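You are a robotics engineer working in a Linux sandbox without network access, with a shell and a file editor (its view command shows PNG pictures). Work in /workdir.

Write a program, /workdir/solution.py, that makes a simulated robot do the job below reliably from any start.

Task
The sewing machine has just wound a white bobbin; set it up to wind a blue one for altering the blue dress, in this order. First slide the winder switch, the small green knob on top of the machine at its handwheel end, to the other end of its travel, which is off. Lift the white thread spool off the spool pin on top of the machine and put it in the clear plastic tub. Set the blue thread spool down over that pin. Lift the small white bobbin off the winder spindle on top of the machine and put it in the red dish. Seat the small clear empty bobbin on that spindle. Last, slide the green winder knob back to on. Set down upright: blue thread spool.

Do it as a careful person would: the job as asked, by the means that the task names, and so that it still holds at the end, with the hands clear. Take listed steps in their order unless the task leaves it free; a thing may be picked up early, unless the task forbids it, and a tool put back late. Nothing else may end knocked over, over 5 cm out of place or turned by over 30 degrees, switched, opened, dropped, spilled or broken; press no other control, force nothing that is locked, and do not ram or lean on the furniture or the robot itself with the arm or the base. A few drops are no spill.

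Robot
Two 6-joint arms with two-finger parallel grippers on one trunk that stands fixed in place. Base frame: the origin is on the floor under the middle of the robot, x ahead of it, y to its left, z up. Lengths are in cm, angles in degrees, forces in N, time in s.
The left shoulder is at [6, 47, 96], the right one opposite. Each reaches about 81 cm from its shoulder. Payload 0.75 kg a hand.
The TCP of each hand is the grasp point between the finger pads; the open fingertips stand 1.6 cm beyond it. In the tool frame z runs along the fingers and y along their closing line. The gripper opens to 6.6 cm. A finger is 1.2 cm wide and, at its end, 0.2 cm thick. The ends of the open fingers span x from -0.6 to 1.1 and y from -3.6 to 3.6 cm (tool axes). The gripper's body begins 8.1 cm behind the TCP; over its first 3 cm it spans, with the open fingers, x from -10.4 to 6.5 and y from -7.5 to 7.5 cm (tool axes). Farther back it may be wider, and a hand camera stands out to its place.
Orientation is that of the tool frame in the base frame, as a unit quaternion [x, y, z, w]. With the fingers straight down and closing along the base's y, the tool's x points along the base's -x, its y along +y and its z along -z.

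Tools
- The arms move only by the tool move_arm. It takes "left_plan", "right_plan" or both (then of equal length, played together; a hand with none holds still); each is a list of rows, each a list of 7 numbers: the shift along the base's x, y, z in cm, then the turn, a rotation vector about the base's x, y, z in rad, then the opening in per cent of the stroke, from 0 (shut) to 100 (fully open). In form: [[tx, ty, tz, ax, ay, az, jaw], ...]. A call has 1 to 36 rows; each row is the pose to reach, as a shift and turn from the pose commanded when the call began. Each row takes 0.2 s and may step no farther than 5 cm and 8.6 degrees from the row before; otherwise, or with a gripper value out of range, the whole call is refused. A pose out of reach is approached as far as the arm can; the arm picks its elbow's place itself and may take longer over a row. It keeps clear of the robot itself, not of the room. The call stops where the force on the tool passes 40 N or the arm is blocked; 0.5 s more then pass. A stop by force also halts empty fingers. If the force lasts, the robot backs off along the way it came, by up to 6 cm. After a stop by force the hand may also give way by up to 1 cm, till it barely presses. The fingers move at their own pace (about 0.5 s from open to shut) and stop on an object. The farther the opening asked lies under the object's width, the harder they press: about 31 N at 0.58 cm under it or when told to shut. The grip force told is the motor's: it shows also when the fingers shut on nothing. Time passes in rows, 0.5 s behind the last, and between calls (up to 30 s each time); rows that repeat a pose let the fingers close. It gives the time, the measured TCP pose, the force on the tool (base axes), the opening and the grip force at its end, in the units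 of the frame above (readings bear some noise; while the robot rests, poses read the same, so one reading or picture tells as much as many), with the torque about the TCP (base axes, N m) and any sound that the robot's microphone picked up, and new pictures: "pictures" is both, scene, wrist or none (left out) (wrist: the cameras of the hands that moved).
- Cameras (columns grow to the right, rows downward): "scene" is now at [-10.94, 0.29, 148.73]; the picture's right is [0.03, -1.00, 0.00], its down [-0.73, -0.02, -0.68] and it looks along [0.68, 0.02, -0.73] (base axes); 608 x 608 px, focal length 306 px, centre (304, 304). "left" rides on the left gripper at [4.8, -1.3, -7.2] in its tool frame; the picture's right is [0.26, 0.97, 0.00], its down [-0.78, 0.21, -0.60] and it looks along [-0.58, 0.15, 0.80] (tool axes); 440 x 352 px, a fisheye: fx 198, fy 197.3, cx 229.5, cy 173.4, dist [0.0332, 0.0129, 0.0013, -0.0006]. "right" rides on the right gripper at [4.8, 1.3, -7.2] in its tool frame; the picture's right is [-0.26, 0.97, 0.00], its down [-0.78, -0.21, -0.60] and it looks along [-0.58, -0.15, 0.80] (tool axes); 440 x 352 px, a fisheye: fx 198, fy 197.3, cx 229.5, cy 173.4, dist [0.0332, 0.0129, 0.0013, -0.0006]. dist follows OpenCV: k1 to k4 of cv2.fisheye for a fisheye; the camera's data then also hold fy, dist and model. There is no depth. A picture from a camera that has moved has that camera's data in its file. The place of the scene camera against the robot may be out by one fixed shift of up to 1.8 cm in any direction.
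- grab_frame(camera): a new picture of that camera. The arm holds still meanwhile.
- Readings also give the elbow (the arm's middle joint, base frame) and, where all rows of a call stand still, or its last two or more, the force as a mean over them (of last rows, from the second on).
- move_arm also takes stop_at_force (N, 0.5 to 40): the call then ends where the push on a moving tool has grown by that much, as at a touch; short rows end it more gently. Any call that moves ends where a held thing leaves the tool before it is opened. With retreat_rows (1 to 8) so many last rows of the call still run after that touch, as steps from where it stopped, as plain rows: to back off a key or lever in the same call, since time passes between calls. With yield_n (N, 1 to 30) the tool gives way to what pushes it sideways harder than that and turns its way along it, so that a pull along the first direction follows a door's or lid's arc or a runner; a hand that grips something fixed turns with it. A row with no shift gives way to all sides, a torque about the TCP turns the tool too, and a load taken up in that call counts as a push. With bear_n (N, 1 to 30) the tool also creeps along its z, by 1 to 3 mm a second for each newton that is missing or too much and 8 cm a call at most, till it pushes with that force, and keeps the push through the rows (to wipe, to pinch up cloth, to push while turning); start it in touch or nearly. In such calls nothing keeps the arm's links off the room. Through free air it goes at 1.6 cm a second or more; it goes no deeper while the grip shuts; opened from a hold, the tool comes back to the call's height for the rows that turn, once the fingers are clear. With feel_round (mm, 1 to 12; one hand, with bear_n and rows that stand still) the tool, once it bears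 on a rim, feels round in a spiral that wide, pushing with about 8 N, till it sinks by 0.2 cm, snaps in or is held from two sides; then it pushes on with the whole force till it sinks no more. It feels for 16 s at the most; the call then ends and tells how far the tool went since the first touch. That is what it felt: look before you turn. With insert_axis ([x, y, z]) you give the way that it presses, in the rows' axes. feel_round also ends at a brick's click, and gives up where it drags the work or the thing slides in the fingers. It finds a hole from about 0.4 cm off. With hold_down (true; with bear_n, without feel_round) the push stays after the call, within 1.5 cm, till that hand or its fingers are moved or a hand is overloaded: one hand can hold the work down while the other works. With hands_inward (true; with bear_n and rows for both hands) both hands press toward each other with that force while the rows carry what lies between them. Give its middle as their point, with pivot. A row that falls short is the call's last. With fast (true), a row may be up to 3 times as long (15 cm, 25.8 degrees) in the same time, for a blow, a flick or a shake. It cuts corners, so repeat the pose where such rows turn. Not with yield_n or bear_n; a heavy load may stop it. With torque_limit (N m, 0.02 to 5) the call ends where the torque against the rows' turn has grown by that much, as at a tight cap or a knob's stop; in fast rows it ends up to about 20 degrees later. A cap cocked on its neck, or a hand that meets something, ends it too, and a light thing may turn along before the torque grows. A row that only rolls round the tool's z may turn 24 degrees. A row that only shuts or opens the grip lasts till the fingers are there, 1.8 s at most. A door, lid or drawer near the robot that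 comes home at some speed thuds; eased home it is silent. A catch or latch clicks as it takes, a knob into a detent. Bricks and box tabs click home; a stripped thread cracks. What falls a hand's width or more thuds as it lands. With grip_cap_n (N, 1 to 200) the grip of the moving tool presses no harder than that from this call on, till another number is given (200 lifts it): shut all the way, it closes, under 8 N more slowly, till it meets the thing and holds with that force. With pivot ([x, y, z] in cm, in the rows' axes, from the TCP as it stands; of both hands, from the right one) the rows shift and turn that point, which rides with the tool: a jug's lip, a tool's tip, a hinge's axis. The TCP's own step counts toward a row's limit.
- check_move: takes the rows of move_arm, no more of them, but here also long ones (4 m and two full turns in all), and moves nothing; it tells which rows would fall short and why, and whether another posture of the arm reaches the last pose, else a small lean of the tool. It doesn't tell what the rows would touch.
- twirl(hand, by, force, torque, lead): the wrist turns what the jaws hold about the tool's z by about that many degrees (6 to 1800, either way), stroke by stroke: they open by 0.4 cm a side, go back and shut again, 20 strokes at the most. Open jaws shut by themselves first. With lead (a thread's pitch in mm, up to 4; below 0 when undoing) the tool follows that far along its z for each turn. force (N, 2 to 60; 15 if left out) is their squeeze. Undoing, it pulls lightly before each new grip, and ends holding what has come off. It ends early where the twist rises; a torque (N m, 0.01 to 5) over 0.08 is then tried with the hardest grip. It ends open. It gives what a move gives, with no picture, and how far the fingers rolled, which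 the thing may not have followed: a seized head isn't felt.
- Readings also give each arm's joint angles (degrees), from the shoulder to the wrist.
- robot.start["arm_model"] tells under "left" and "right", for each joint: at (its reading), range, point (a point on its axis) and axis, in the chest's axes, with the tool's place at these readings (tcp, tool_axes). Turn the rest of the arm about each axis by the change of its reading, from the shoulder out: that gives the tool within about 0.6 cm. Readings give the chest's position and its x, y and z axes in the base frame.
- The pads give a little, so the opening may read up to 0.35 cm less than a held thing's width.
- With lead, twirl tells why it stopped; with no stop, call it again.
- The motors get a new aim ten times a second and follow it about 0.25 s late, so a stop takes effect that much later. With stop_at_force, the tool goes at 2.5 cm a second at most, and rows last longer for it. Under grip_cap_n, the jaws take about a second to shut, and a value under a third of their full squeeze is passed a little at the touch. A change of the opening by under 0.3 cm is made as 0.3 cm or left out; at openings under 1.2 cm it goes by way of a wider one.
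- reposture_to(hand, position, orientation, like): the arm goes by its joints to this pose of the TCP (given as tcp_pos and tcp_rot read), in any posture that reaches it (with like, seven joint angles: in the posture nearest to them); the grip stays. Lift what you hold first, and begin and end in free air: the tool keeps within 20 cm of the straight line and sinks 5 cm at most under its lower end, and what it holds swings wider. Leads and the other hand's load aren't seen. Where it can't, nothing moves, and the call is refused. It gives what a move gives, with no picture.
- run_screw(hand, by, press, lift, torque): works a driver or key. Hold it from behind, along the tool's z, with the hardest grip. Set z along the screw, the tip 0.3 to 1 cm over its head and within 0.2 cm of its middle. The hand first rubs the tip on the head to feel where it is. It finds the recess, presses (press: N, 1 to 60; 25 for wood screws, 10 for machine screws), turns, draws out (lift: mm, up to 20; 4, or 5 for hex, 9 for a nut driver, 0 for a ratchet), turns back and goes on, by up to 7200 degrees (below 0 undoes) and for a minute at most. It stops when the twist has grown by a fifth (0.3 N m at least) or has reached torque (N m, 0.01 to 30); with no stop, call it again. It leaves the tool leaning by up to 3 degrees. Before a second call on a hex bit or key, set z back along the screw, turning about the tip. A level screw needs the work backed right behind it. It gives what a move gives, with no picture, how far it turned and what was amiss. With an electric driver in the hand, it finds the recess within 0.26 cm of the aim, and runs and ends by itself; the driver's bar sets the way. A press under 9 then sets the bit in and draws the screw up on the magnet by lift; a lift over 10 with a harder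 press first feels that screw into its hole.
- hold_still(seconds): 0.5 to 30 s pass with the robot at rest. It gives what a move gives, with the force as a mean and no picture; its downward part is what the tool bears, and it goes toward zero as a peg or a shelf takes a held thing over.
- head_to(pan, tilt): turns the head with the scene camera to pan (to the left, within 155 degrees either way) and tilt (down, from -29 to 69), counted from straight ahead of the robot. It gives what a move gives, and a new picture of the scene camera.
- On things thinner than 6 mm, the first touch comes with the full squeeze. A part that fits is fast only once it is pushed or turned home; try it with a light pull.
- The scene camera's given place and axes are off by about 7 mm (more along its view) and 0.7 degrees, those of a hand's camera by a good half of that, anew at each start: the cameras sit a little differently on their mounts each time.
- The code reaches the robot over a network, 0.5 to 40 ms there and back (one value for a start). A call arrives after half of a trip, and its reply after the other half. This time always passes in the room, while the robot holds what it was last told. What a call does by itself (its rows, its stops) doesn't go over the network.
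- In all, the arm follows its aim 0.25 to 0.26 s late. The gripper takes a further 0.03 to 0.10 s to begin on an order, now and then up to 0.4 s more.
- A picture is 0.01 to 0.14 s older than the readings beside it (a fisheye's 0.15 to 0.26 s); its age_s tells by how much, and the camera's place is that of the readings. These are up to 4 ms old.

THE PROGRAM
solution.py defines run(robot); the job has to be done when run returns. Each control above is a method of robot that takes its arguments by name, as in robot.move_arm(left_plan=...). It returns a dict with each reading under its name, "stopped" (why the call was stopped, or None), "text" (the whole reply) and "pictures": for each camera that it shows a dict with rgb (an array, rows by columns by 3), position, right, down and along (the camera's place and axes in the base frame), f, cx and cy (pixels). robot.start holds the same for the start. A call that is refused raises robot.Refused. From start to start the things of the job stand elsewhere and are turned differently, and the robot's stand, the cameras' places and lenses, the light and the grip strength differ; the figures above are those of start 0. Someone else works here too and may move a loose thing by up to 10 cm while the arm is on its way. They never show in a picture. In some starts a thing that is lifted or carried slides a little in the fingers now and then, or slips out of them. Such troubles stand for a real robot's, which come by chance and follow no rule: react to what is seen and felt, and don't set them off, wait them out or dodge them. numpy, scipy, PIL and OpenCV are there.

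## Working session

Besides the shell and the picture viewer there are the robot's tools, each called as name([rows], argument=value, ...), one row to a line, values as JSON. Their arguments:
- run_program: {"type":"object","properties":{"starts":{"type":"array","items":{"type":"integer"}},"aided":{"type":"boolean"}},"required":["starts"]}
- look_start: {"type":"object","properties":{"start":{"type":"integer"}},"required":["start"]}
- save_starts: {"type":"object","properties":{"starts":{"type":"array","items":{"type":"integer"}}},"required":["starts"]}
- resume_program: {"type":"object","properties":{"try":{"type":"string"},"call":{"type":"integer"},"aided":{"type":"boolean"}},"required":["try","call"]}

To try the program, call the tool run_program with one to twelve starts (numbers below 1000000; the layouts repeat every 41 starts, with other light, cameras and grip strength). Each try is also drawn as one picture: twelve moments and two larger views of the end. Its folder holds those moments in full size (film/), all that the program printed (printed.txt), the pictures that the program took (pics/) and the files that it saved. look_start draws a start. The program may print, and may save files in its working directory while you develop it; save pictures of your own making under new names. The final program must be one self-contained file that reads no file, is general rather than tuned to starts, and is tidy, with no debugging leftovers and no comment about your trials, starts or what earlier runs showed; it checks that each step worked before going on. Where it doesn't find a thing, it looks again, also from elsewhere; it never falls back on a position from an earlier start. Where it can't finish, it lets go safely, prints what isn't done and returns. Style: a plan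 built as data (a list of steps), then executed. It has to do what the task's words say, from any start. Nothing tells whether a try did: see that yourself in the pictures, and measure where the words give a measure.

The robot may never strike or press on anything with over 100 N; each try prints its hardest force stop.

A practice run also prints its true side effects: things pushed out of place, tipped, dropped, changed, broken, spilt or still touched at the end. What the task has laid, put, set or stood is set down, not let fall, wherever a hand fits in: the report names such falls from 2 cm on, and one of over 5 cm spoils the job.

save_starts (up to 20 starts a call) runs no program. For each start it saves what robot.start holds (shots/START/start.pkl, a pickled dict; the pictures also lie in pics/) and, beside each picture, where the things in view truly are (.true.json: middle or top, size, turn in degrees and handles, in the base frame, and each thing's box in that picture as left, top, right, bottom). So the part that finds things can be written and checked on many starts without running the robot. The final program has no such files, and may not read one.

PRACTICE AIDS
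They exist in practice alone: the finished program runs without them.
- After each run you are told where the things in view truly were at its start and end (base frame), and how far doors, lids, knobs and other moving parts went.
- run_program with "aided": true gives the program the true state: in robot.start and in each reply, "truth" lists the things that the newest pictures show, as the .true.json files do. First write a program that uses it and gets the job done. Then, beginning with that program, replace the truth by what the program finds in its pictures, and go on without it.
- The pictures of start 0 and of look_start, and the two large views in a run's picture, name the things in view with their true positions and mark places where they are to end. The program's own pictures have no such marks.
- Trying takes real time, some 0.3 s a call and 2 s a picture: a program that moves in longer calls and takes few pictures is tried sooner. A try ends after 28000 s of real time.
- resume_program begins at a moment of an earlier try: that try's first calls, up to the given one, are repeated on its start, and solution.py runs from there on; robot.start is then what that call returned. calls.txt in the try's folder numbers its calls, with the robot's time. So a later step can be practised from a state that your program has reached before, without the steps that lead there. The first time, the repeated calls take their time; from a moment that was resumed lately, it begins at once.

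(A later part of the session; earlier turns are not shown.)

run_program(starts=[40000,41003,42006,43009,44012,45015,46018,47021,48024,49027,50030,51033], aided=false)

```text
start 40000: the program ran to its end; ended at 298 s after 136 calls; force stops 0; side effects: none; picture: runs/024_start40000/film.png
truly, at the start (base frame, cm): winder switch middle [31.0, -83.6, 104.9], slid to 1.4 (shut 0.0, open 1.4); thread spool middle [40.3, -77.1, 106.4], turned -135.0 degrees; notions tub middle [74.2, -38.3, 78.5], turned 9.0 degrees; thread spool middle [28.8, -95.4, 78.1], turned 84.0 degrees; spool pin top [40.3, -77.1, 104.3], turned -135.0 degrees; wound bobbin middle [32.9, -81.7, 105.0], turned -135.0 degrees; pin dish middle [14.0, -86.0, 77.5], turned -179.0 degrees; empty bobbin middle [25.5, -90.0, 76.6], turned -150.0 degrees; bobbin winder top [32.9, -81.7, 104.4], turned -135.0 degrees; stitch pattern dial middle [28.0, -76.4, 98.1], turned to 0.0 degrees (shut 0.0, open 90.0); handwheel middle [27.8, -87.4, 98.8], turned to -0.0 degrees (shut 0.0, open 360.0); stitch length dial middle [28.0, -76.4, 90.5], turned to 0.0 degrees (shut 0.0, open 180.0); reverse lever middle [34.5, -71.4, 96.9], slid to -0.0 (shut 0.0, open 1.2); power switch middle [26.1, -84.2, 86.4], slid to -0.0 (shut 0.0, open 1.4); sewing machine middle [43.7, -71.2, 92.7], turned -135.0 degrees; presser foot lever middle [43.3, -67.6, 93.8], turned to 19.9 degrees (shut 0.0, open 20.0)
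truly, at the end (base frame, cm): winder switch middle [31.0, -83.6, 104.9], slid to 1.4 (shut 0.0, open 1.4); thread spool middle [74.3, -38.3, 78.5], turned -95.0 degrees; notions tub middle [74.3, -38.1, 78.5], turned 9.0 degrees; thread spool middle [40.3, -77.2, 106.4], turned 44.0 degrees; spool pin top [40.3, -77.1, 104.3], turned -135.0 degrees; wound bobbin middle [13.9, -86.0, 79.0], turned -176.0 degrees; pin dish middle [14.0, -86.0, 77.5], turned -179.0 degrees; empty bobbin middle [32.8, -81.7, 105.0], turned 158.0 degrees; bobbin winder top [32.9, -81.7, 104.4], turned -135.0 degrees; stitch pattern dial middle [28.0, -76.4, 98.1], turned to 0.0 degrees (shut 0.0, open 90.0); stitch length dial middle [28.0, -76.4, 90.5], turned to 0.0 degrees (shut 0.0, open 180.0); reverse lever middle [34.5, -71.4, 96.9], slid to -0.0 (shut 0.0, open 1.2); power switch middle [26.1, -84.2, 86.4], slid to -0.0 (shut 0.0, open 1.4); sewing machine middle [43.7, -71.2, 92.7], turned -135.0 degrees; presser foot lever middle [43.3, -67.5, 93.8], turned to 19.6 degrees (shut 0.0, open 20.0)
truly, parts that move: winder switch slides from 0 (shut) to 14 (open) mm: 14 at the start, -0 to 14 on the way, 14 at the end; stitch pattern dial turns from 0 (shut) to 90 (open) degrees: 0 at the start, 0 to 0 on the way, 0 at the end; handwheel turns from 0 (shut) to 360 (open) degrees: -0 at the start, -0 to -0 on the way, 0 at the end; stitch length dial turns from 0 (shut) to 180 (open) degrees: 0 at the start, 0 to 0 on the way, 0 at the end; reverse lever slides from 0 (shut) to 12 (open) mm: -0 at the start, -0 to -0 on the way, -0 at the end; power switch slides from 0 (shut) to 14 (open) mm: -0 at the start, -0 to -0 on the way, -0 at the end; presser foot lever turns from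 0 (shut) to 20 (open) degrees: 19.9 at the start, 19.6 to 19.9 on the way, 19.6 at the end; winder spindle turns from 0 (shut) to 360 (open) degrees: -0 at the start, -1.3 to -0 on the way, -0.6 at the end
done: the machine is set up to wind the blue bobbin

start 41003: the program ran to its end; ended at 380 s after 170 calls; force stops 0; side effects: none; picture: runs/024_start41003/film.png
truly, at the start (base frame, cm): winder switch middle [51.0, -17.2, 104.9], slid to 1.4 (shut 0.0, open 1.4); thread spool middle [53.0, -6.0, 106.4], turned -90.0 degrees; notions tub middle [42.0, 59.7, 78.5], turned 60.0 degrees; thread spool middle [46.7, -28.8, 78.1], turned -126.0 degrees; spool pin top [53.0, -6.0, 104.3], turned -90.0 degrees; wound bobbin middle [51.0, -14.5, 105.0], turned -90.0 degrees; pin dish middle [37.7, -38.6, 77.5], turned -111.0 degrees; empty bobbin middle [55.5, -44.5, 76.6], turned 153.0 degrees; bobbin winder top [51.0, -14.5, 104.4], turned -90.0 degrees; handwheel middle [51.5, -22.1, 98.8], turned to -0.0 degrees (shut 0.0, open 360.0); stitch pattern dial middle [43.8, -14.3, 98.1], turned to 0.0 degrees (shut 0.0, open 90.0); power switch middle [48.0, -21.1, 86.4], slid to -0.0 (shut 0.0, open 1.4); stitch length dial middle [43.8, -14.3, 90.5], turned to 0.0 degrees (shut 0.0, open 180.0)
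truly, at the end (base frame, cm): winder switch middle [51.0, -17.2, 104.9], slid to 1.4 (shut 0.0, open 1.4); thread spool middle [42.6, 60.0, 78.5], turned -71.0 degrees; notions tub middle [42.2, 59.8, 78.5], turned 60.0 degrees; thread spool middle [53.1, -6.0, 106.4], turned -64.0 degrees; spool pin top [53.0, -6.0, 104.3], turned -90.0 degrees; wound bobbin middle [38.1, -38.4, 78.9], turned 171.0 degrees; pin dish middle [37.7, -38.6, 77.5], turned -110.0 degrees; empty bobbin middle [51.0, -14.5, 105.0], turned 164.0 degrees; bobbin winder top [51.0, -14.5, 104.4], turned -90.0 degrees; handwheel middle [51.5, -22.1, 98.8], turned to -0.0 degrees (shut 0.0, open 360.0); stitch pattern dial middle [43.8, -14.3, 98.1], turned to 0.0 degrees (shut 0.0, open 90.0); winder spindle middle [51.0, -14.5, 104.8], turned to -0.5 degrees (shut 0.0, open 360.0); power switch middle [48.0, -21.1, 86.4], slid to -0.0 (shut 0.0, open 1.4); stitch length dial middle [43.8, -14.3, 90.5], turned to 0.0 degrees (shut 0.0, open 180.0)
truly, parts that move: winder switch slides from 0 (shut) to 14 (open) mm: 14 at the start, -0 to 14 on the way, 14 at the end; handwheel turns from 0 (shut) to 360 (open) degrees: -0 at the start, -0 to -0 on the way, -0 at the end; stitch pattern dial turns from 0 (shut) to 90 (open) degrees: 0 at the start, 0 to 0 on the way, 0 at the end; power switch slides from 0 (shut) to 14 (open) mm: -0 at the start, -0 to -0 on the way, -0 at the end; stitch length dial turns from 0 (shut) to 180 (open) degrees: 0 at the start, 0 to 0 on the way, 0 at the end; reverse lever slides from 0 (shut) to 12 (open) mm: -0 at the start, -0 to -0 on the way, -0 at the end; presser foot lever turns from 0 (shut) to 20 (open) degrees: 19.9 at the start, 19.7 to 19.9 on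 the way, 19.7 at the end; winder spindle turns from 0 (shut) to 360 (open) degrees: -0 at the start, -0.9 to -0 on the way, -0.5 at the end
done: the machine is set up to wind the blue bobbin

start 42006: the program ran to its end; ended at 320 s after 152 calls; force stops 0; side effects: none; picture: runs/024_start42006/film.png
truly, at the start (base frame, cm): winder switch middle [46.0, -22.2, 104.9], slid to 1.4 (shut 0.0, open 1.4); thread spool middle [48.0, -11.0, 106.4], turned -90.0 degrees; notions tub middle [37.6, 36.6, 78.5], turned 27.0 degrees; thread spool middle [43.5, -46.3, 78.1], turned 15.0 degrees; spool pin top [48.0, -11.0, 104.3], turned -90.0 degrees; wound bobbin middle [46.0, -19.5, 105.0], turned -90.0 degrees; pin dish middle [31.9, -48.7, 77.5], turned 73.0 degrees; empty bobbin middle [44.9, -39.1, 76.6], turned -157.0 degrees; bobbin winder top [46.0, -19.5, 104.4], turned -90.0 degrees; handwheel middle [46.5, -27.1, 98.8], turned to -0.0 degrees (shut 0.0, open 360.0); stitch pattern dial middle [38.8, -19.3, 98.1], turned to 0.0 degrees (shut 0.0, open 90.0); power switch middle [43.0, -26.1, 86.4], slid to -0.0 (shut 0.0, open 1.4); stitch length dial middle [38.8, -19.3, 90.5], turned to 0.0 degrees (shut 0.0, open 180.0); reverse lever middle [39.9, -11.1, 96.9], slid to -0.0 (shut 0.0, open 1.2)
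truly, at the end (base frame, cm): winder switch middle [46.0, -22.2, 104.9], slid to 1.4 (shut 0.0, open 1.4); thread spool middle [37.9, 36.5, 78.5], turned -111.0 degrees; notions tub middle [37.7, 36.5, 78.5], turned 27.0 degrees; thread spool middle [48.0, -11.0, 106.4], turned 15.0 degrees; spool pin top [48.0, -11.0, 104.3], turned -90.0 degrees; wound bobbin middle [32.2, -48.4, 79.0], turned 169.0 degrees; pin dish middle [31.9, -48.7, 77.5], turned 73.0 degrees; empty bobbin middle [46.0, -19.5, 105.0], turned -166.0 degrees; bobbin winder top [46.0, -19.5, 104.4], turned -90.0 degrees; handwheel middle [46.5, -27.1, 98.8], turned to 0.0 degrees (shut 0.0, open 360.0); stitch pattern dial middle [38.8, -19.2, 98.1], turned to 0.0 degrees (shut 0.0, open 90.0); power switch middle [43.0, -26.1, 86.4], slid to -0.0 (shut 0.0, open 1.4); stitch length dial middle [38.8, -19.2, 90.5], turned to 0.0 degrees (shut 0.0, open 180.0); reverse lever middle [39.9, -11.1, 96.9], slid to -0.0 (shut 0.0, open 1.2)
truly, parts that move: winder switch slides from 0 (shut) to 14 (open) mm: 14 at the start, -0 to 14 on the way, 14 at the end; handwheel turns from 0 (shut) to 360 (open) degrees: -0 at the start, -0 to -0 on the way, 0 at the end; stitch pattern dial turns from 0 (shut) to 90 (open) degrees: 0 at the start, 0 to 0 on the way, 0 at the end; power switch slides from 0 (shut) to 14 (open) mm: -0 at the start, -0 to -0 on the way, -0 at the end; stitch length dial turns from 0 (shut) to 180 (open) degrees: 0 at the start, 0 to 0 on the way, 0 at the end; reverse lever slides from 0 (shut) to 12 (open) mm: -0 at the start, -0 to -0 on the way, -0 at the end; presser foot lever turns from 0 (shut) to 20 (open) degrees: 19.9 at the start, 19.6 to 19.9 on the way, 19.6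 at the end; start button slides from 0 (shut) to 2 (open) mm: -0 at the start, -0 to -0 on the way, -0 at the end
done: the machine is set up to wind the blue bobbin

start 43009: the program ran to its end; ended at 370 s after 170 calls; force stops 0; side effects: none; picture: runs/024_start43009/film.png
truly, at the start (base frame, cm): thread spool middle [53.0, -6.0, 106.4], turned -90.0 degrees; notions tub middle [41.0, 42.9, 78.5], turned 103.0 degrees; thread spool middle [53.2, -36.2, 78.1], turned -65.0 degrees; spool pin top [53.0, -6.0, 104.3], turned -90.0 degrees; wound bobbin middle [51.0, -14.5, 105.0], turned -90.0 degrees; pin dish middle [39.2, -38.3, 77.5], turned -71.0 degrees; bobbin winder top [51.0, -14.5, 104.4], turned -90.0 degrees; handwheel middle [51.5, -22.1, 98.8], turned to -0.0 degrees (shut 0.0, open 360.0); stitch pattern dial middle [43.8, -14.3, 98.1], turned to 0.0 degrees (shut 0.0, open 90.0); stitch length dial middle [43.8, -14.3, 90.5], turned to 0.0 degrees (shut 0.0, open 180.0)
truly, at the end (base frame, cm): thread spool middle [41.0, 42.8, 78.5], turned 0.0 degrees; notions tub middle [41.3, 42.9, 78.5], turned 103.0 degrees; thread spool middle [53.1, -6.0, 106.4], turned 5.0 degrees; spool pin top [53.0, -6.0, 104.3], turned -90.0 degrees; wound bobbin middle [39.2, -38.4, 79.0], turned -95.0 degrees; pin dish middle [39.2, -38.3, 77.5], turned -71.0 degrees; empty bobbin middle [51.0, -14.5, 105.0], turned 4.0 degrees; bobbin winder top [51.0, -14.5, 104.4], turned -90.0 degrees; handwheel middle [51.5, -22.1, 98.8], turned to 0.0 degrees (shut 0.0, open 360.0); stitch pattern dial middle [43.8, -14.3, 98.1], turned to 0.0 degrees (shut 0.0, open 90.0); power switch middle [48.0, -21.1, 86.4], slid to -0.0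 (shut 0.0, open 1.4); stitch length dial middle [43.8, -14.3, 90.5], turned to 0.0 degrees (shut 0.0, open 180.0)
truly, parts that move: handwheel turns from 0 (shut) to 360 (open) degrees: -0 at the start, -0 to -0 on the way, 0 at the end; stitch pattern dial turns from 0 (shut) to 90 (open) degrees: 0 at the start, 0 to 0 on the way, 0 at the end; stitch length dial turns from 0 (shut) to 180 (open) degrees: 0 at the start, 0 to 0 on the way, 0 at the end; reverse lever slides from 0 (shut) to 12 (open) mm: -0 at the start, -0 to -0 on the way, -0 at the end; presser foot lever turns from 0 (shut) to 20 (open) degrees: 19.9 at the start, 19.7 to 19.9 on the way, 19.7 at the end; start button slides from 0 (shut) to 2 (open) mm: -0 at the start, -0 to -0 on the way, -0 at the end; needle slides from 0 (shut) to 29 (open) mm: 0.9 at the start, 0.9 to 1.2 on the way, 1.2 at the end; presser foot slides from 0 (shut) to 10 (open) mm: 8.9 at the start, 8.9 to 8.9 on the way, 8.9 at the end
done: the machine is set up to wind the blue bobbin

start 44012: the program ran to its end; ended at 326 s after 154 calls; force stops 0; side effects: none; picture: runs/024_start44012/film.png
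truly, at the start (base frame, cm): thread spool middle [48.0, -6.0, 106.4], turned -90.0 degrees; notions tub middle [35.3, 50.1, 78.5], turned 59.0 degrees; thread spool middle [44.1, -43.6, 78.1], turned 60.0 degrees; spool pin top [48.0, -6.0, 104.3], turned -90.0 degrees; wound bobbin middle [46.0, -14.5, 105.0], turned -90.0 degrees; pin dish middle [38.8, -32.2, 77.5], turned 177.0 degrees; empty bobbin middle [46.4, -25.5, 76.6], turned -104.0 degrees; bobbin winder top [46.0, -14.5, 104.4], turned -90.0 degrees; handwheel middle [46.5, -22.1, 98.8], turned to -0.0 degrees (shut 0.0, open 360.0); stitch pattern dial middle [38.8, -14.3, 98.1], turned to 0.0 degrees (shut 0.0, open 90.0); power switch middle [43.0, -21.1, 86.4], slid to -0.0 (shut 0.0, open 1.4); stitch length dial middle [38.8, -14.3, 90.5], turned to 0.0 degrees (shut 0.0, open 180.0); start button middle [41.3, 9.8, 93.1], slid to -0.0 (shut 0.0, open 0.2)
truly, at the end (base frame, cm): thread spool middle [35.7, 50.2, 78.5], turned -70.0 degrees; notions tub middle [35.5, 50.1, 78.5], turned 59.0 degrees; thread spool middle [48.1, -6.0, 106.4], turned 143.0 degrees; spool pin top [48.0, -6.0, 104.3], turned -90.0 degrees; wound bobbin middle [39.0, -32.1, 79.0], turned -171.0 degrees; pin dish middle [38.8, -32.2, 77.5], turned 177.0 degrees; empty bobbin middle [46.0, -14.5, 105.0], turned -124.0 degrees; bobbin winder top [46.0, -14.5, 104.4], turned -90.0 degrees; handwheel middle [46.5, -22.1, 98.8], turned to -0.0 degrees (shut 0.0, open 360.0); winder spindle middle [46.0, -14.5, 104.8], turned to 1.6 degrees (shut 0.0, open 360.0); stitch pattern dial middle [38.8, -14.3, 98.1], turned to 0.0 degrees (shut 0.0, open 90.0); power switch middle [43.0, -21.1, 86.4], slid to -0.0 (shut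 0.0, open 1.4); stitch length dial middle [38.8, -14.3, 90.5], turned to 0.0 degrees (shut 0.0, open 180.0)
truly, parts that move: handwheel turns from 0 (shut) to 360 (open) degrees: -0 at the start, -0 to -0 on the way, -0 at the end; stitch pattern dial turns from 0 (shut) to 90 (open) degrees: 0 at the start, 0 to 0 on the way, 0 at the end; power switch slides from 0 (shut) to 14 (open) mm: -0 at the start, -0 to -0 on the way, -0 at the end; stitch length dial turns from 0 (shut) to 180 (open) degrees: 0 at the start, 0 to 0 on the way, 0 at the end; start button slides from 0 (shut) to 2 (open) mm: -0 at the start, -0 to -0 on the way, -0 at the end; reverse lever slides from 0 (shut) to 12 (open) mm: -0 at the start, -0 to -0 on the way, -0 at the end; presser foot lever turns from 0 (shut) to 20 (open) degrees: 19.9 at the start, 19.7 to 19.9 on the way, 19.7 at the end; needle slides from 0 (shut) to 29 (open) mm: 0.9 at the start, 0.9 to 1.1 on the way, 1.1 at the end
done: the machine is set up to wind the blue bobbin

start 45015: the program ran to its end; ended at 364 s after 171 calls; force stops 0; side effects: none; picture: runs/024_start45015/film.png
truly, at the start (base frame, cm): winder switch middle [51.0, -17.2, 104.9], slid to 1.4 (shut 0.0, open 1.4); thread spool middle [53.0, -6.0, 106.4], turned -90.0 degrees; notions tub middle [41.5, 54.4, 78.5], turned -144.0 degrees; thread spool middle [55.1, -34.5, 78.1], turned 99.0 degrees; spool pin top [53.0, -6.0, 104.3], turned -90.0 degrees; wound bobbin middle [51.0, -14.5, 105.0], turned -90.0 degrees; pin dish middle [41.0, -34.0, 77.5], turned -110.0 degrees; bobbin winder top [51.0, -14.5, 104.4], turned -90.0 degrees; handwheel middle [51.5, -22.1, 98.8], turned to -0.0 degrees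 (shut 0.0, open 360.0); stitch pattern dial middle [43.8, -14.3, 98.1], turned to 0.0 degrees (shut 0.0, open 90.0); power switch middle [48.0, -21.1, 86.4], slid to -0.0 (shut 0.0, open 1.4); stitch length dial middle [43.8, -14.3, 90.5], turned to 0.0 degrees (shut 0.0, open 180.0)
truly, at the end (base frame, cm): winder switch middle [51.0, -17.2, 104.9], slid to 1.4 (shut 0.0, open 1.4); thread spool middle [41.7, 54.4, 78.5], turned -82.0 degrees; notions tub middle [41.6, 54.4, 78.5], turned -144.0 degrees; thread spool middle [53.1, -6.0, 106.4], turned 74.0 degrees; spool pin top [53.0, -6.0, 104.3], turned -90.0 degrees; wound bobbin middle [41.2, -33.7, 79.0], turned -161.0 degrees; pin dish middle [41.0, -34.0, 77.5], turned -110.0 degrees; empty bobbin middle [51.0, -14.5, 105.0], turned 26.0 degrees; bobbin winder top [51.0, -14.5, 104.4], turned -90.0 degrees; handwheel middle [51.5, -22.1, 98.8], turned to -0.0 degrees (shut 0.0, open 360.0); stitch pattern dial middle [43.8, -14.3, 98.1], turned to 0.0 degrees (shut 0.0, open 90.0); power switch middle [48.0, -21.1, 86.4], slid to -0.0 (shut 0.0, open 1.4); stitch length dial middle [43.8, -14.3, 90.5], turned to 0.0 degrees (shut 0.0, open 180.0)
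truly, parts that move: winder switch slides from 0 (shut) to 14 (open) mm: 14 at the start, -0 to 14 on the way, 14 at the end; handwheel turns from 0 (shut) to 360 (open) degrees: -0 at the start, -0 to -0 on the way, -0 at the end; stitch pattern dial turns from 0 (shut) to 90 (open) degrees: 0 at the start, 0 to 0 on the way, 0 at the end; power switch slides from 0 (shut) to 14 (open) mm: -0 at the start, -0 to -0 on the way, -0 at the end; stitch length dial turns from 0 (shut) to 180 (open) degrees: 0 at the start, 0 to 0 on the way, 0 at the end; reverse lever slides from 0 (shut) to 12 (open) mm: -0 at the start, -0 to -0 on the way, -0 at the end; presser foot lever turns from 0 (shut) to 20 (open) degrees: 19.9 at the start, 19.7 to 19.9 on the way, 19.7 at the end; start button slides from 0 (shut) to 2 (open) mm: -0 at the start, -0 to -0 on the way, -0 at the end
done: the machine is set up to wind the blue bobbin

start 46018: the program ran to its end; ended at 324 s after 137 calls; force stops 0; side effects: none; picture: runs/024_start46018/film.png
truly, at the start (base frame, cm): winder switch middle [41.0, -17.2, 104.9], slid to 1.4 (shut 0.0, open 1.4); thread spool middle [43.0, -6.0, 106.4], turned -90.0 degrees; notions tub middle [40.0, 54.6, 78.5], turned 3.0 degrees; thread spool middle [42.6, -25.4, 78.1], turned -90.0 degrees; spool pin top [43.0, -6.0, 104.3], turned -90.0 degrees; wound bobbin middle [41.0, -14.5, 105.0], turned -90.0 degrees; pin dish middle [32.5, -40.3, 77.5], turned 5.0 degrees; empty bobbin middle [37.2, -24.2, 76.6], turned -52.0 degrees; bobbin winder top [41.0, -14.5, 104.4], turned -90.0 degrees; handwheel middle [41.5, -22.1, 98.8], turned to -0.0 degrees (shut 0.0, open 360.0); winder spindle middle [41.0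, -14.5, 104.8], turned to -0.0 degrees (shut 0.0, open 360.0); stitch pattern dial middle [33.8, -14.3, 98.1], turned to 0.0 degrees (shut 0.0, open 90.0); power switch middle [38.0, -21.1, 86.4], slid to -0.0 (shut 0.0, open 1.4); stitch length dial middle [33.8, -14.3, 90.5], turned to 0.0 degrees (shut 0.0, open 180.0); start button middle [36.3, 9.8, 93.1], slid to -0.0 (shut 0.0, open 0.2)
truly, at the end (base frame, cm): winder switch middle [41.0, -17.2, 104.9], slid to 1.4 (shut 0.0, open 1.4); thread spool middle [40.3, 54.9, 78.5], turned 43.0 degrees; notions tub middle [40.1, 54.7, 78.5], turned 3.0 degrees; thread spool middle [43.1, -5.9, 106.4], turned -93.0 degrees; spool pin top [43.0, -6.0, 104.3], turned -90.0 degrees; wound bobbin middle [32.7, -40.1, 79.0], turned 179.0 degrees; pin dish middle [32.6, -40.3, 77.5], turned 5.0 degrees; empty bobbin middle [41.0, -14.5, 105.0], turned -100.0 degrees; bobbin winder top [41.0, -14.5, 104.4], turned -90.0 degrees; handwheel middle [41.5, -22.1, 98.8], turned to -0.0 degrees (shut 0.0, open 360.0); winder spindle middle [41.0, -14.5, 104.8], turned to 6.4 degrees (shut 0.0, open 360.0); stitch pattern dial middle [33.8, -14.2, 98.1], turned to 0.0 degrees (shut 0.0, open 90.0); power switch middle [38.0, -21.1, 86.4], slid to -0.0 (shut 0.0, open 1.4); stitch length dial middle [33.8, -14.2, 90.5], turned to 0.0 degrees (shut 0.0, open 180.0); start button middle [36.3, 9.8, 93.1], slid to -0.0 (shut 0.0, open 0.2)
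truly, parts that move: winder switch slides from 0 (shut) to 14 (open) mm: 14 at the start, -0 to 14 on the way, 14 at the end; handwheel turns from 0 (shut) to 360 (open) degrees: -0 at the start, -0 to -0 on the way, -0 at the end; winder spindle turns from 0 (shut) to 360 (open) degrees: -0 at the start, -1.2 to 6.5 on the way, 6.4 at the end; stitch pattern dial turns from 0 (shut) to 90 (open) degrees: 0 at the start, 0 to 0 on the way, 0 at the end; power switch slides from 0 (shut) to 14 (open) mm: -0 at the start, -0 to -0 on the way, -0 at the end; stitch length dial turns from 0 (shut) to 180 (open) degrees: 0 at the start, 0 to 0 on the way, 0 at the end; start button slides from 0 (shut) to 2 (open) mm: -0 at the start, -0 to -0 on the way, -0 at the end; reverse lever slides from 0 (shut) to 12 (open) mm: -0 at the start, -0 to -0 on the way, -0 at the end
done: the machine is set up to wind the blue bobbin

start 47021: the program ran to its end; ended at 335 s after 149 calls; force stops 0; side effects: none; picture: runs/024_start47021/film.png
truly, at the start (base frame, cm): winder switch middle [51.0, -17.2, 104.9], slid to 1.4 (shut 0.0, open 1.4); thread spool middle [53.0, -6.0, 106.4], turned -90.0 degrees; notions tub middle [48.8, 45.0, 78.5], turned -120.0 degrees; thread spool middle [51.0, -25.5, 78.1], turned 147.0 degrees; spool pin top [53.0, -6.0, 104.3], turned -90.0 degrees; wound bobbin middle [51.0, -14.5, 105.0], turned -90.0 degrees; pin dish middle [40.4, -37.3, 77.5], turned -1.0 degrees; empty bobbin middle [55.2, -43.1, 76.6], turned 150.0 degrees; bobbin winder top [51.0, -14.5, 104.4], turned -90.0 degrees; handwheel middle [51.5, -22.1, 98.8], turned to -0.0 degrees (shut 0.0, open 360.0); stitch pattern dial middle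 [43.8, -14.3, 98.1], turned to 0.0 degrees (shut 0.0, open 90.0); power switch middle [48.0, -21.1, 86.4], slid to -0.0 (shut 0.0, open 1.4); stitch length dial middle [43.8, -14.3, 90.5], turned to 0.0 degrees (shut 0.0, open 180.0)
truly, at the end (base frame, cm): winder switch middle [51.0, -17.2, 104.9], slid to 1.4 (shut 0.0, open 1.4); thread spool middle [49.0, 44.9, 78.5], turned -81.0 degrees; notions tub middle [48.9, 45.0, 78.5], turned -119.0 degrees; thread spool middle [53.1, -6.0, 106.4], turned 98.0 degrees; spool pin top [53.0, -6.0, 104.3], turned -90.0 degrees; wound bobbin middle [40.5, -37.1, 78.9], turned -162.0 degrees; pin dish middle [40.4, -37.3, 77.5], turned -1.0 degrees; empty bobbin middle [51.0, -14.5, 105.0], turned -130.0 degrees; bobbin winder top [51.0, -14.5, 104.4], turned -90.0 degrees; handwheel middle [51.5, -22.1, 98.8], turned to -0.0 degrees (shut 0.0, open 360.0); stitch pattern dial middle [43.8, -14.3, 98.1], turned to 0.0 degrees (shut 0.0, open 90.0); power switch middle [48.0, -21.1, 86.4], slid to -0.0 (shut 0.0, open 1.4); stitch length dial middle [43.8, -14.3, 90.5], turned to 0.0 degrees (shut 0.0, open 180.0)
truly, parts that move: winder switch slides from 0 (shut) to 14 (open) mm: 14 at the start, -0 to 14 on the way, 14 at the end; handwheel turns from 0 (shut) to 360 (open) degrees: -0 at the start, -0 to -0 on the way, -0 at the end; stitch pattern dial turns from 0 (shut) to 90 (open) degrees: 0 at the start, 0 to 0 on the way, 0 at the end; power switch slides from 0 (shut) to 14 (open) mm: -0 at the start, -0 to -0 on the way, -0 at the end; stitch length dial turns from 0 (shut) to 180 (open) degrees: 0 at the start, 0 to 0 on the way, 0 at the end; reverse lever slides from 0 (shut) to 12 (open) mm: -0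 at the start, -0 to -0 on the way, -0 at the end; presser foot lever turns from 0 (shut) to 20 (open) degrees: 19.9 at the start, 19.6 to 19.9 on the way, 19.6 at the end; winder spindle turns from 0 (shut) to 360 (open) degrees: -0 at the start, -2.9 to -0 on the way, -2.6 at the end
done: the machine is set up to wind the blue bobbin

start 48024: the program ran to its end; ended at 379 s after 167 calls; force stops 0; side effects: none; picture: runs/024_start48024/film.png
truly, at the start (base frame, cm): winder switch middle [51.0, -17.2, 104.9], slid to 1.4 (shut 0.0, open 1.4); thread spool middle [53.0, -6.0, 106.4], turned -90.0 degrees; notions tub middle [45.0, 58.4, 78.5], turned -175.0 degrees; thread spool middle [45.8, -25.3, 78.1], turned -166.0 degrees; spool pin top [53.0, -6.0, 104.3], turned -90.0 degrees; wound bobbin middle [51.0, -14.5, 105.0], turned -90.0 degrees; pin dish middle [38.1, -33.6, 77.5], turned 84.0 degrees; empty bobbin middle [55.8, -39.8, 76.6], turned -1.0 degrees; bobbin winder top [51.0, -14.5, 104.4], turned -90.0 degrees; handwheel middle [51.5, -22.1, 98.8], turned to -0.0 degrees (shut 0.0, open 360.0); stitch pattern dial middle [43.8, -14.3, 98.1], turned to 0.0 degrees (shut 0.0, open 90.0); power switch middle [48.0, -21.1, 86.4], slid to -0.0 (shut 0.0, open 1.4); stitch length dial middle [43.8, -14.3, 90.5], turned to 0.0 degrees (shut 0.0, open 180.0)
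truly, at the end (base frame, cm): winder switch middle [51.0, -17.2, 104.9], slid to 1.4 (shut 0.0, open 1.4); thread spool middle [45.3, 58.6, 78.5], turned 52.0 degrees; notions tub middle [45.2, 58.5, 78.5], turned -175.0 degrees; thread spool middle [53.1, -5.9, 106.4], turned 144.0 degrees; spool pin top [53.0, -6.0, 104.3], turned -90.0 degrees; wound bobbin middle [38.4, -33.4, 79.0], turned -175.0 degrees; pin dish middle [38.1, -33.6, 77.5], turned 84.0 degrees; empty bobbin middle [51.0, -14.5, 105.0], turned 76.0 degrees; bobbin winder top [51.0, -14.5, 104.4], turned -90.0 degrees; handwheel middle [51.5, -22.1, 98.8], turned to -0.0 degrees (shut 0.0, open 360.0); stitch pattern dial middle [43.8, -14.2, 98.1], turned to 0.0 degrees (shut 0.0, open 90.0); winder spindle middle [51.0, -14.5, 104.8], turned to -9.7 degrees (shut 0.0, open 360.0); power switch middle [48.0, -21.1, 86.4], slid to -0.0 (shut 0.0, open 1.4); stitch length dial middle [43.8, -14.2, 90.5], turned to 0.0 degrees (shut 0.0, open 180.0)
truly, parts that move: winder switch slides from 0 (shut) to 14 (open) mm: 14 at the start, -0 to 14 on the way, 14 at the end; handwheel turns from 0 (shut) to 360 (open) degrees: -0 at the start, -0 to -0 on the way, -0 at the end; stitch pattern dial turns from 0 (shut) to 90 (open) degrees: 0 at the start, 0 to 0 on the way, 0 at the end; power switch slides from 0 (shut) to 14 (open) mm: -0 at the start, -0 to -0 on the way, -0 at the end; stitch length dial turns from 0 (shut) to 180 (open) degrees: 0 at the start, 0 to 0 on the way, 0 at the end; reverse lever slides from 0 (shut) to 12 (open) mm: -0 at the start, -0 to -0 on the way, -0 at the end; presser foot lever turns from 0 (shut) to 20 (open) degrees: 19.9 at the start, 19.6 to 19.9 on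 the way, 19.6 at the end; winder spindle turns from 0 (shut) to 360 (open) degrees: -0 at the start, -10.3 to -0 on the way, -9.7 at the end
done: the machine is set up to wind the blue bobbin

start 49027: the program ran to its end; ended at 443 s after 199 calls; force stops 0; side effects: none; picture: runs/024_start49027/film.png
truly, at the start (base frame, cm): winder switch middle [51.0, -17.2, 104.9], slid to 1.4 (shut 0.0, open 1.4); thread spool middle [53.0, -6.0, 106.4], turned -90.0 degrees; notions tub middle [44.1, 61.6, 78.5], turned -176.0 degrees; thread spool middle [57.9, -34.9, 78.1], turned -22.0 degrees; spool pin top [53.0, -6.0, 104.3], turned -90.0 degrees; wound bobbin middle [51.0, -14.5, 105.0], turned -90.0 degrees; pin dish middle [42.2, -30.2, 77.5], turned 172.0 degrees; empty bobbin middle [50.6, -24.4, 76.6], turned -176.0 degrees; bobbin winder top [51.0, -14.5, 104.4], turned -90.0 degrees; handwheel middle [51.5, -22.1, 98.8], turned to -0.0 degrees (shut 0.0, open 360.0); stitch pattern dial middle [43.8, -14.3, 98.1], turned to 0.0 degrees (shut 0.0, open 90.0); power switch middle [48.0, -21.1, 86.4], slid to -0.0 (shut 0.0, open 1.4); stitch length dial middle [43.8, -14.3, 90.5], turned to 0.0 degrees (shut 0.0, open 180.0)
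truly, at the end (base frame, cm): winder switch middle [51.0, -17.2, 104.9], slid to 1.4 (shut 0.0, open 1.4); thread spool middle [44.2, 62.6, 78.5], turned 54.0 degrees; notions tub middle [44.3, 61.7, 78.5], turned -176.0 degrees; thread spool middle [53.1, -5.9, 106.4], turned -31.0 degrees; spool pin top [53.0, -6.0, 104.3], turned -90.0 degrees; wound bobbin middle [42.5, -30.3, 79.0], turned -88.0 degrees; pin dish middle [42.2, -30.2, 77.5], turned 172.0 degrees; empty bobbin middle [51.0, -14.5, 105.0], turned -148.0 degrees; bobbin winder top [51.0, -14.5, 104.4], turned -90.0 degrees; handwheel middle [51.5, -22.1, 98.8], turned to 0.0 degrees (shut 0.0, open 360.0); stitch pattern dial middle [43.8, -14.2, 98.1], turned to 0.0 degrees (shut 0.0, open 90.0); winder spindle middle [51.0, -14.5, 104.8], turned to 8.7 degrees (shut 0.0, open 360.0); power switch middle [48.0, -21.1, 86.4], slid to -0.0 (shut 0.0, open 1.4); stitch length dial middle [43.8, -14.2, 90.5], turned to 0.0 degrees (shut 0.0, open 180.0)
truly, parts that move: winder switch slides from 0 (shut) to 14 (open) mm: 14 at the start, -0 to 14 on the way, 14 at the end; handwheel turns from 0 (shut) to 360 (open) degrees: -0 at the start, -0 to -0 on the way, 0 at the end; stitch pattern dial turns from 0 (shut) to 90 (open) degrees: 0 at the start, 0 to 0 on the way, 0 at the end; power switch slides from 0 (shut) to 14 (open) mm: -0 at the start, -0 to -0 on the way, -0 at the end; stitch length dial turns from 0 (shut) to 180 (open) degrees: 0 at the start, 0 to 0 on the way, 0 at the end; reverse lever slides from 0 (shut) to 12 (open) mm: -0 at the start, -0 to -0 on the way, -0 at the end; presser foot lever turns from 0 (shut) to 20 (open) degrees: 19.9 at the start, 19.6 to 19.9 on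 the way, 19.6 at the end; winder spindle turns from 0 (shut) to 360 (open) degrees: -0 at the start, -0.3 to 8.7 on the way, 8.7 at the end
done: the machine is set up to wind the blue bobbin

start 50030: the program ran to its end; ended at 328 s after 147 calls; force stops 0; side effects: none; picture: runs/024_start50030/film.png
truly, at the start (base frame, cm): thread spool middle [53.0, -6.0, 106.4], turned -90.0 degrees; notions tub middle [49.7, 55.4, 78.5], turned -134.0 degrees; thread spool middle [48.4, -25.8, 78.1], turned -143.0 degrees; spool pin top [53.0, -6.0, 104.3], turned -90.0 degrees; wound bobbin middle [51.0, -14.5, 105.0], turned -90.0 degrees; pin dish middle [41.7, -43.4, 77.5], turned -40.0 degrees; bobbin winder top [51.0, -14.5, 104.4], turned -90.0 degrees; handwheel middle [51.5, -22.1, 98.8], turned to -0.0 degrees (shut 0.0, open 360.0); stitch pattern dial middle [43.8, -14.3, 98.1], turned to 0.0 degrees (shut 0.0, open 90.0); power switch middle [48.0, -21.1, 86.4], slid to -0.0 (shut 0.0, open 1.4); stitch length dial middle [43.8, -14.3, 90.5], turned to 0.0 degrees (shut 0.0, open 180.0)
truly, at the end (base frame, cm): winder switch middle [51.0, -17.2, 104.9], slid to 1.4 (shut 0.0, open 1.4); thread spool middle [50.0, 55.5, 78.5], turned -71.0 degrees; notions tub middle [49.8, 55.4, 78.5], turned -134.0 degrees; thread spool middle [53.0, -6.0, 106.4], turned -168.0 degrees; spool pin top [53.0, -6.0, 104.3], turned -90.0 degrees; wound bobbin middle [41.8, -43.3, 79.0], turned -145.0 degrees; pin dish middle [41.7, -43.4, 77.5], turned -40.0 degrees; empty bobbin middle [51.0, -14.5, 105.0], turned 42.0 degrees; bobbin winder top [51.0, -14.5, 104.4], turned -90.0 degrees; handwheel middle [51.5, -22.1, 98.8], turned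 to -0.0 degrees (shut 0.0, open 360.0); stitch pattern dial middle [43.8, -14.3, 98.1], turned to 0.0 degrees (shut 0.0, open 90.0); winder spindle middle [51.0, -14.5, 104.8], turned to -0.0 degrees (shut 0.0, open 360.0); power switch middle [48.0, -21.1, 86.4], slid to -0.0 (shut 0.0, open 1.4); stitch length dial middle [43.8, -14.3, 90.5], turned to 0.0 degrees (shut 0.0, open 180.0)
truly, parts that move: handwheel turns from 0 (shut) to 360 (open) degrees: -0 at the start, -0 to -0 on the way, -0 at the end; stitch pattern dial turns from 0 (shut) to 90 (open) degrees: 0 at the start, 0 to 0 on the way, 0 at the end; power switch slides from 0 (shut) to 14 (open) mm: -0 at the start, -0 to -0 on the way, -0 at the end; stitch length dial turns from 0 (shut) to 180 (open) degrees: 0 at the start, 0 to 0 on the way, 0 at the end; reverse lever slides from 0 (shut) to 12 (open) mm: -0 at the start, -0 to -0 on the way, -0 at the end; presser foot lever turns from 0 (shut) to 20 (open) degrees: 19.9 at the start, 19.7 to 19.9 on the way, 19.7 at the end; start button slides from 0 (shut) to 2 (open) mm: -0 at the start, -0 to -0 on the way, -0 at the end; presser foot slides from 0 (shut) to 10 (open) mm: 8.9 at the start, 8.9 to 8.9 on the way, 8.9 at the end
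done: the machine is set up to wind the blue bobbin

start 51033: the program ran to its end; ended at 421 s after 181 calls; force stops 0; side effects: none; picture: runs/024_start51033/film.png
truly, at the start (base frame, cm): winder switch middle [51.0, -17.2, 104.9], slid to 1.4 (shut 0.0, open 1.4); thread spool middle [53.0, -6.0, 106.4], turned -90.0 degrees; notions tub middle [46.6, 54.0, 78.5], turned -161.0 degrees; thread spool middle [39.2, -21.2, 78.1], turned 138.0 degrees; spool pin top [53.0, -6.0, 104.3], turned -90.0 degrees; wound bobbin middle [51.0, -14.5, 105.0], turned -90.0 degrees; pin dish middle [38.8, -37.9, 77.5], turned 176.0 degrees; bobbin winder top [51.0, -14.5, 104.4], turned -90.0 degrees; handwheel middle [51.5, -22.1, 98.8], turned to -0.0 degrees (shut 0.0, open 360.0); stitch pattern dial middle [43.8, -14.3, 98.1], turned to 0.0 degrees (shut 0.0, open 90.0); stitch length dial middle [43.8, -14.3, 90.5], turned to 0.0 degrees (shut 0.0, open 180.0)
truly, at the end (base frame, cm): winder switch middle [51.0, -17.2, 104.9], slid to 1.4 (shut 0.0, open 1.4); thread spool middle [46.7, 53.7, 78.5], turned -110.0 degrees; notions tub middle [46.7, 54.0, 78.5], turned -161.0 degrees; thread spool middle [53.1, -5.9, 106.4], turned -180.0 degrees; spool pin top [53.0, -6.0, 104.3], turned -90.0 degrees; wound bobbin middle [38.9, -37.7, 79.0], turned -171.0 degrees; pin dish middle [38.8, -37.9, 77.5], turned 176.0 degrees; empty bobbin middle [51.0, -14.5, 105.0], turned 163.0 degrees; bobbin winder top [51.0, -14.5, 104.4], turned -90.0 degrees; handwheel middle [51.5, -22.1, 98.8], turned to 0.0 degrees (shut 0.0, open 360.0); stitch pattern dial middle [43.8, -14.2, 98.1], turned to 0.0 degrees (shut 0.0, open 90.0); power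 switch middle [48.0, -21.1, 86.4], slid to -0.0 (shut 0.0, open 1.4); stitch length dial middle [43.8, -14.2, 90.5], turned to 0.0 degrees (shut 0.0, open 180.0)
truly, parts that move: winder switch slides from 0 (shut) to 14 (open) mm: 14 at the start, -0 to 14 on the way, 14 at the end; handwheel turns from 0 (shut) to 360 (open) degrees: -0 at the start, -0 to -0 on the way, 0 at the end; stitch pattern dial turns from 0 (shut) to 90 (open) degrees: 0 at the start, 0 to 0 on the way, 0 at the end; stitch length dial turns from 0 (shut) to 180 (open) degrees: 0 at the start, 0 to 0 on the way, 0 at the end; reverse lever slides from 0 (shut) to 12 (open) mm: -0 at the start, -0 to -0 on the way, -0 at the end; presser foot lever turns from 0 (shut) to 20 (open) degrees: 19.9 at the start, 19.5 to 19.9 on the way, 19.5 at the end; start button slides from 0 (shut) to 2 (open) mm: -0 at the start, -0 to -0 on the way, -0 at the end; presser foot slides from 0 (shut) to 10 (open) mm: 8.9 at the start, 8.9 to 8.9 on the way, 8.9 at the end
done: the machine is set up to wind the blue bobbin
```

```bash
cd /workdir; for s in 43009 44012 50030 51033; do d=runs/024_start$s; echo $d; ls $d; ls $d/pics | grep png | tr '\n' ' '; echo; done; head -30 runs/024_start43009/calls.txt | cut -c1-200
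```

```text
runs/024_start43009
calls.txt
film
film.png
pics
printed.txt
solution.py
000_left.png 000_right.png 000_scene.png 001_scene.png 005_right.png 008_right.png 017_right.png 018_scene.png 021_right.png 023_right.png 025_right.png 031_right.png 034_right.png 042_right.png 048_left.png 050_left.png 053_left.png 055_left.png 060_left.png 063_left.png 074_left.png 078_right.png 082_right.png 084_right.png 086_right.png 092_right.png 096_right.png 103_right.png 105_right.png 112_right.png 114_right.png 117_right.png 119_right.png 123_right.png 126_right.png 136_right.png 138_right.png 141_right.png 144_right.png 148_right.png 151_right.png 158_right.png 161_right.png 163_right.png 165_right.png 170_right.png 174_right.png 179_right.png 181_right.png 188_right.png 190_right.png 199_right.png 
runs/024_start44012
calls.txt
film
film.png
pics
printed.txt
solution.py
000_left.png 000_right.png 000_scene.png 001_scene.png 005_right.png 008_right.png 019_right.png 020_scene.png 026_left.png 028_left.png 031_left.png 034_left.png 040_left.png 044_left.png 055_left.png 059_right.png 062_right.png 064_right.png 066_right.png 072_right.png 076_right.png 083_right.png 090_right.png 098_right.png 105_right.png 107_right.png 109_right.png 114_right.png 118_right.png 122_right.png 131_right.png 135_right.png 137_right.png 140_right.png 146_right.png 149_right.png 155_right.png 161_right.png 164_right.png 170_right.png 172_right.png 181_right.png 
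runs/024_start50030
calls.txt
film
film.png
pics
printed.txt
solution.py
000_left.png 000_right.png 000_scene.png 001_scene.png 005_right.png 008_right.png 018_right.png 019_scene.png 022_right.png 024_right.png 026_right.png 032_right.png 035_right.png 043_right.png 049_left.png 051_left.png 054_left.png 056_left.png 061_left.png 065_left.png 075_left.png 079_right.png 082_right.png 084_right.png 088_right.png 093_right.png 097_right.png 099_right.png 101_right.png 108_right.png 111_right.png 113_right.png 115_right.png 119_right.png 122_right.png 131_right.png 134_right.png 137_right.png 140_right.png 144_right.png 148_right.png 153_right.png 155_right.png 162_right.png 164_right.png 174_right.png 
runs/024_start51033
calls.txt
film
film.png
pics
printed.txt
solution.py
000_left.png 000_right.png 000_scene.png 001_scene.png 005_right.png 008_right.png 019_right.png 020_scene.png 023_right.png 025_right.png 027_right.png 033_right.png 036_right.png 044_right.png 050_left.png 052_left.png 055_left.png 057_left.png 062_left.png 065_left.png 074_left.png 078_right.png 082_right.png 084_right.png 086_right.png 091_right.png 095_right.png 102_right.png 104_right.png 106_right.png 113_right.png 116_right.png 118_right.png 120_right.png 124_right.png 128_right.png 137_right.png 141_right.png 143_right.png 149_right.png 159_right.png 163_right.png 171_right.png 175_right.png 177_right.png 179_right.png 183_right.png 186_right.png 188_right.png 190_right.png 197_right.png 199_right.png 210_right.png 
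1 0.1 s grab_frame
2 7.6 s move_arm
3 11.6 s move_arm
4 11.6 s grab_frame
5 16.4 s move_arm
6 16.4 s grab_frame
7 18.8 s move_arm
8 20.3 s move_arm
9 21.4 s move_arm
10 24.7 s move_arm
11 26.3 s move_arm
12 27.4 s move_arm
13 29.5 s move_arm
14 29.5 s grab_frame
15 29.9 s grab_frame
16 67.0 s move_arm
17 67.0 s grab_frame
18 69.4 s move_arm
19 69.4 s grab_frame
20 71.6 s move_arm
21 71.6 s grab_frame
22 73.2 s move_arm
23 74.9 s move_arm
24 79.3 s move_arm
25 79.3 s grab_frame
26 84.6 s move_arm
27 84.6 s grab_frame
28 86.7 s move_arm
29 88.9 s move_arm
30 90.2 s move_arm
```

View /workdir/runs/024_start43009/film.png

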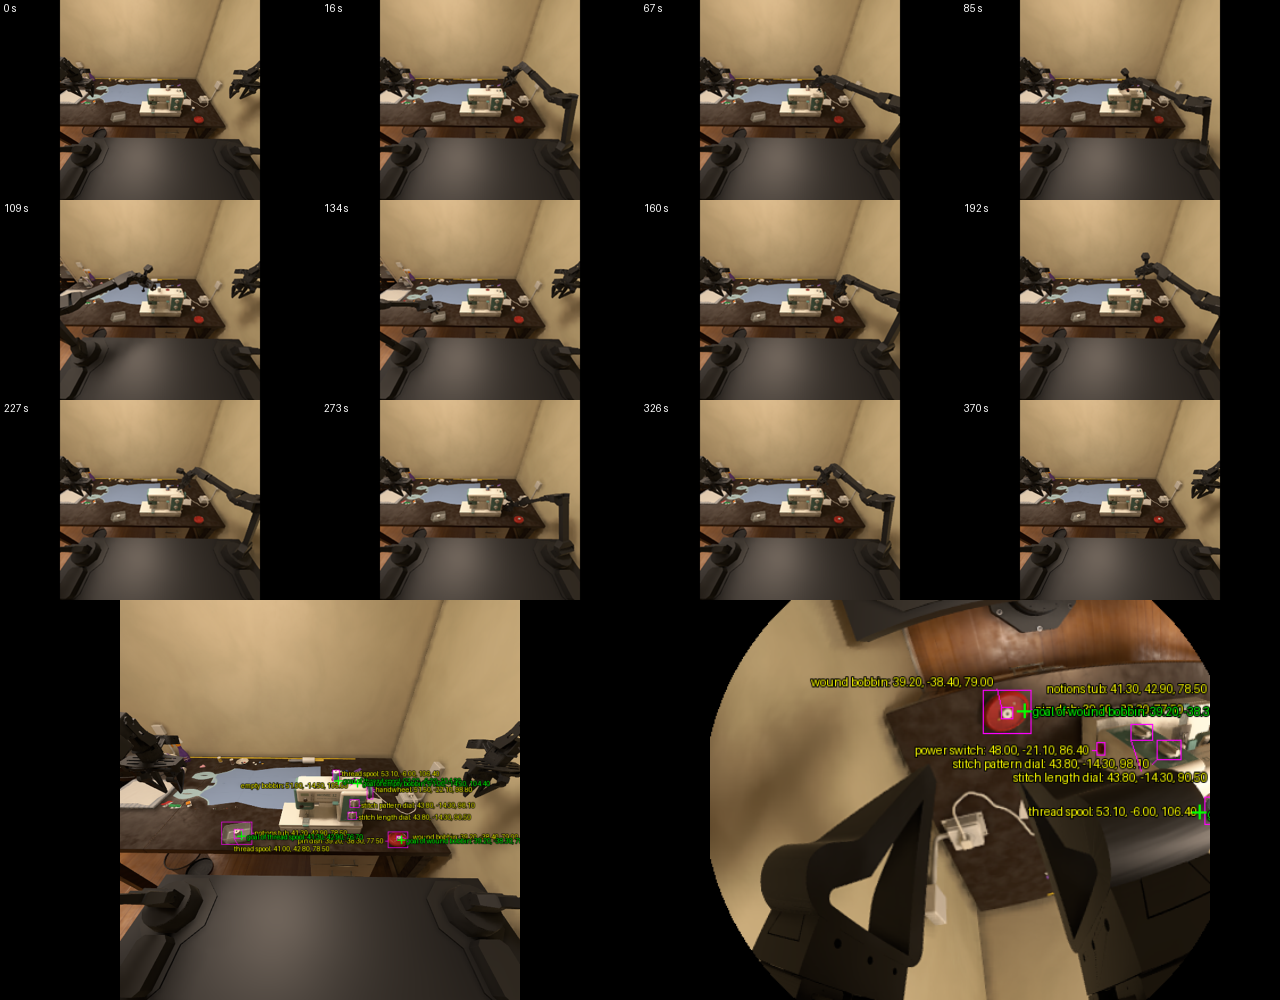

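```bash
cd /workdir; cat > /tmp/sw.py <<'E'
import cv2, glob, numpy as np
rows=[]
for s in (43009,44012,50030,51033):
    p=sorted(glob.glob(f'runs/024_start{s}/pics/*_right.png'))
    p=[x for x in p if not x.endswith('000_right.png')]
    pick=[p[1],p[2],p[-2],p[-1]]
    row=[]
    for f,l in zip(pick,('before off','after off','before on','after on')):
        im=cv2.imread(f)[90:270,110:340]
        im=cv2.resize(im,None,fx=1.5,fy=1.5,interpolation=cv2.INTER_CUBIC)
        cv2.putText(im,f'{s} {l}',(5,16),0,0.55,(0,255,255),1)
        row.append(im)
    rows.append(np.hstack(row))
cv2.imwrite('/tmp/sw.png',np.vstack(rows))
E
python /tmp/sw.py; cmp solution.py runs/024_start43009/solution.py && echo same
```

```text
same
```

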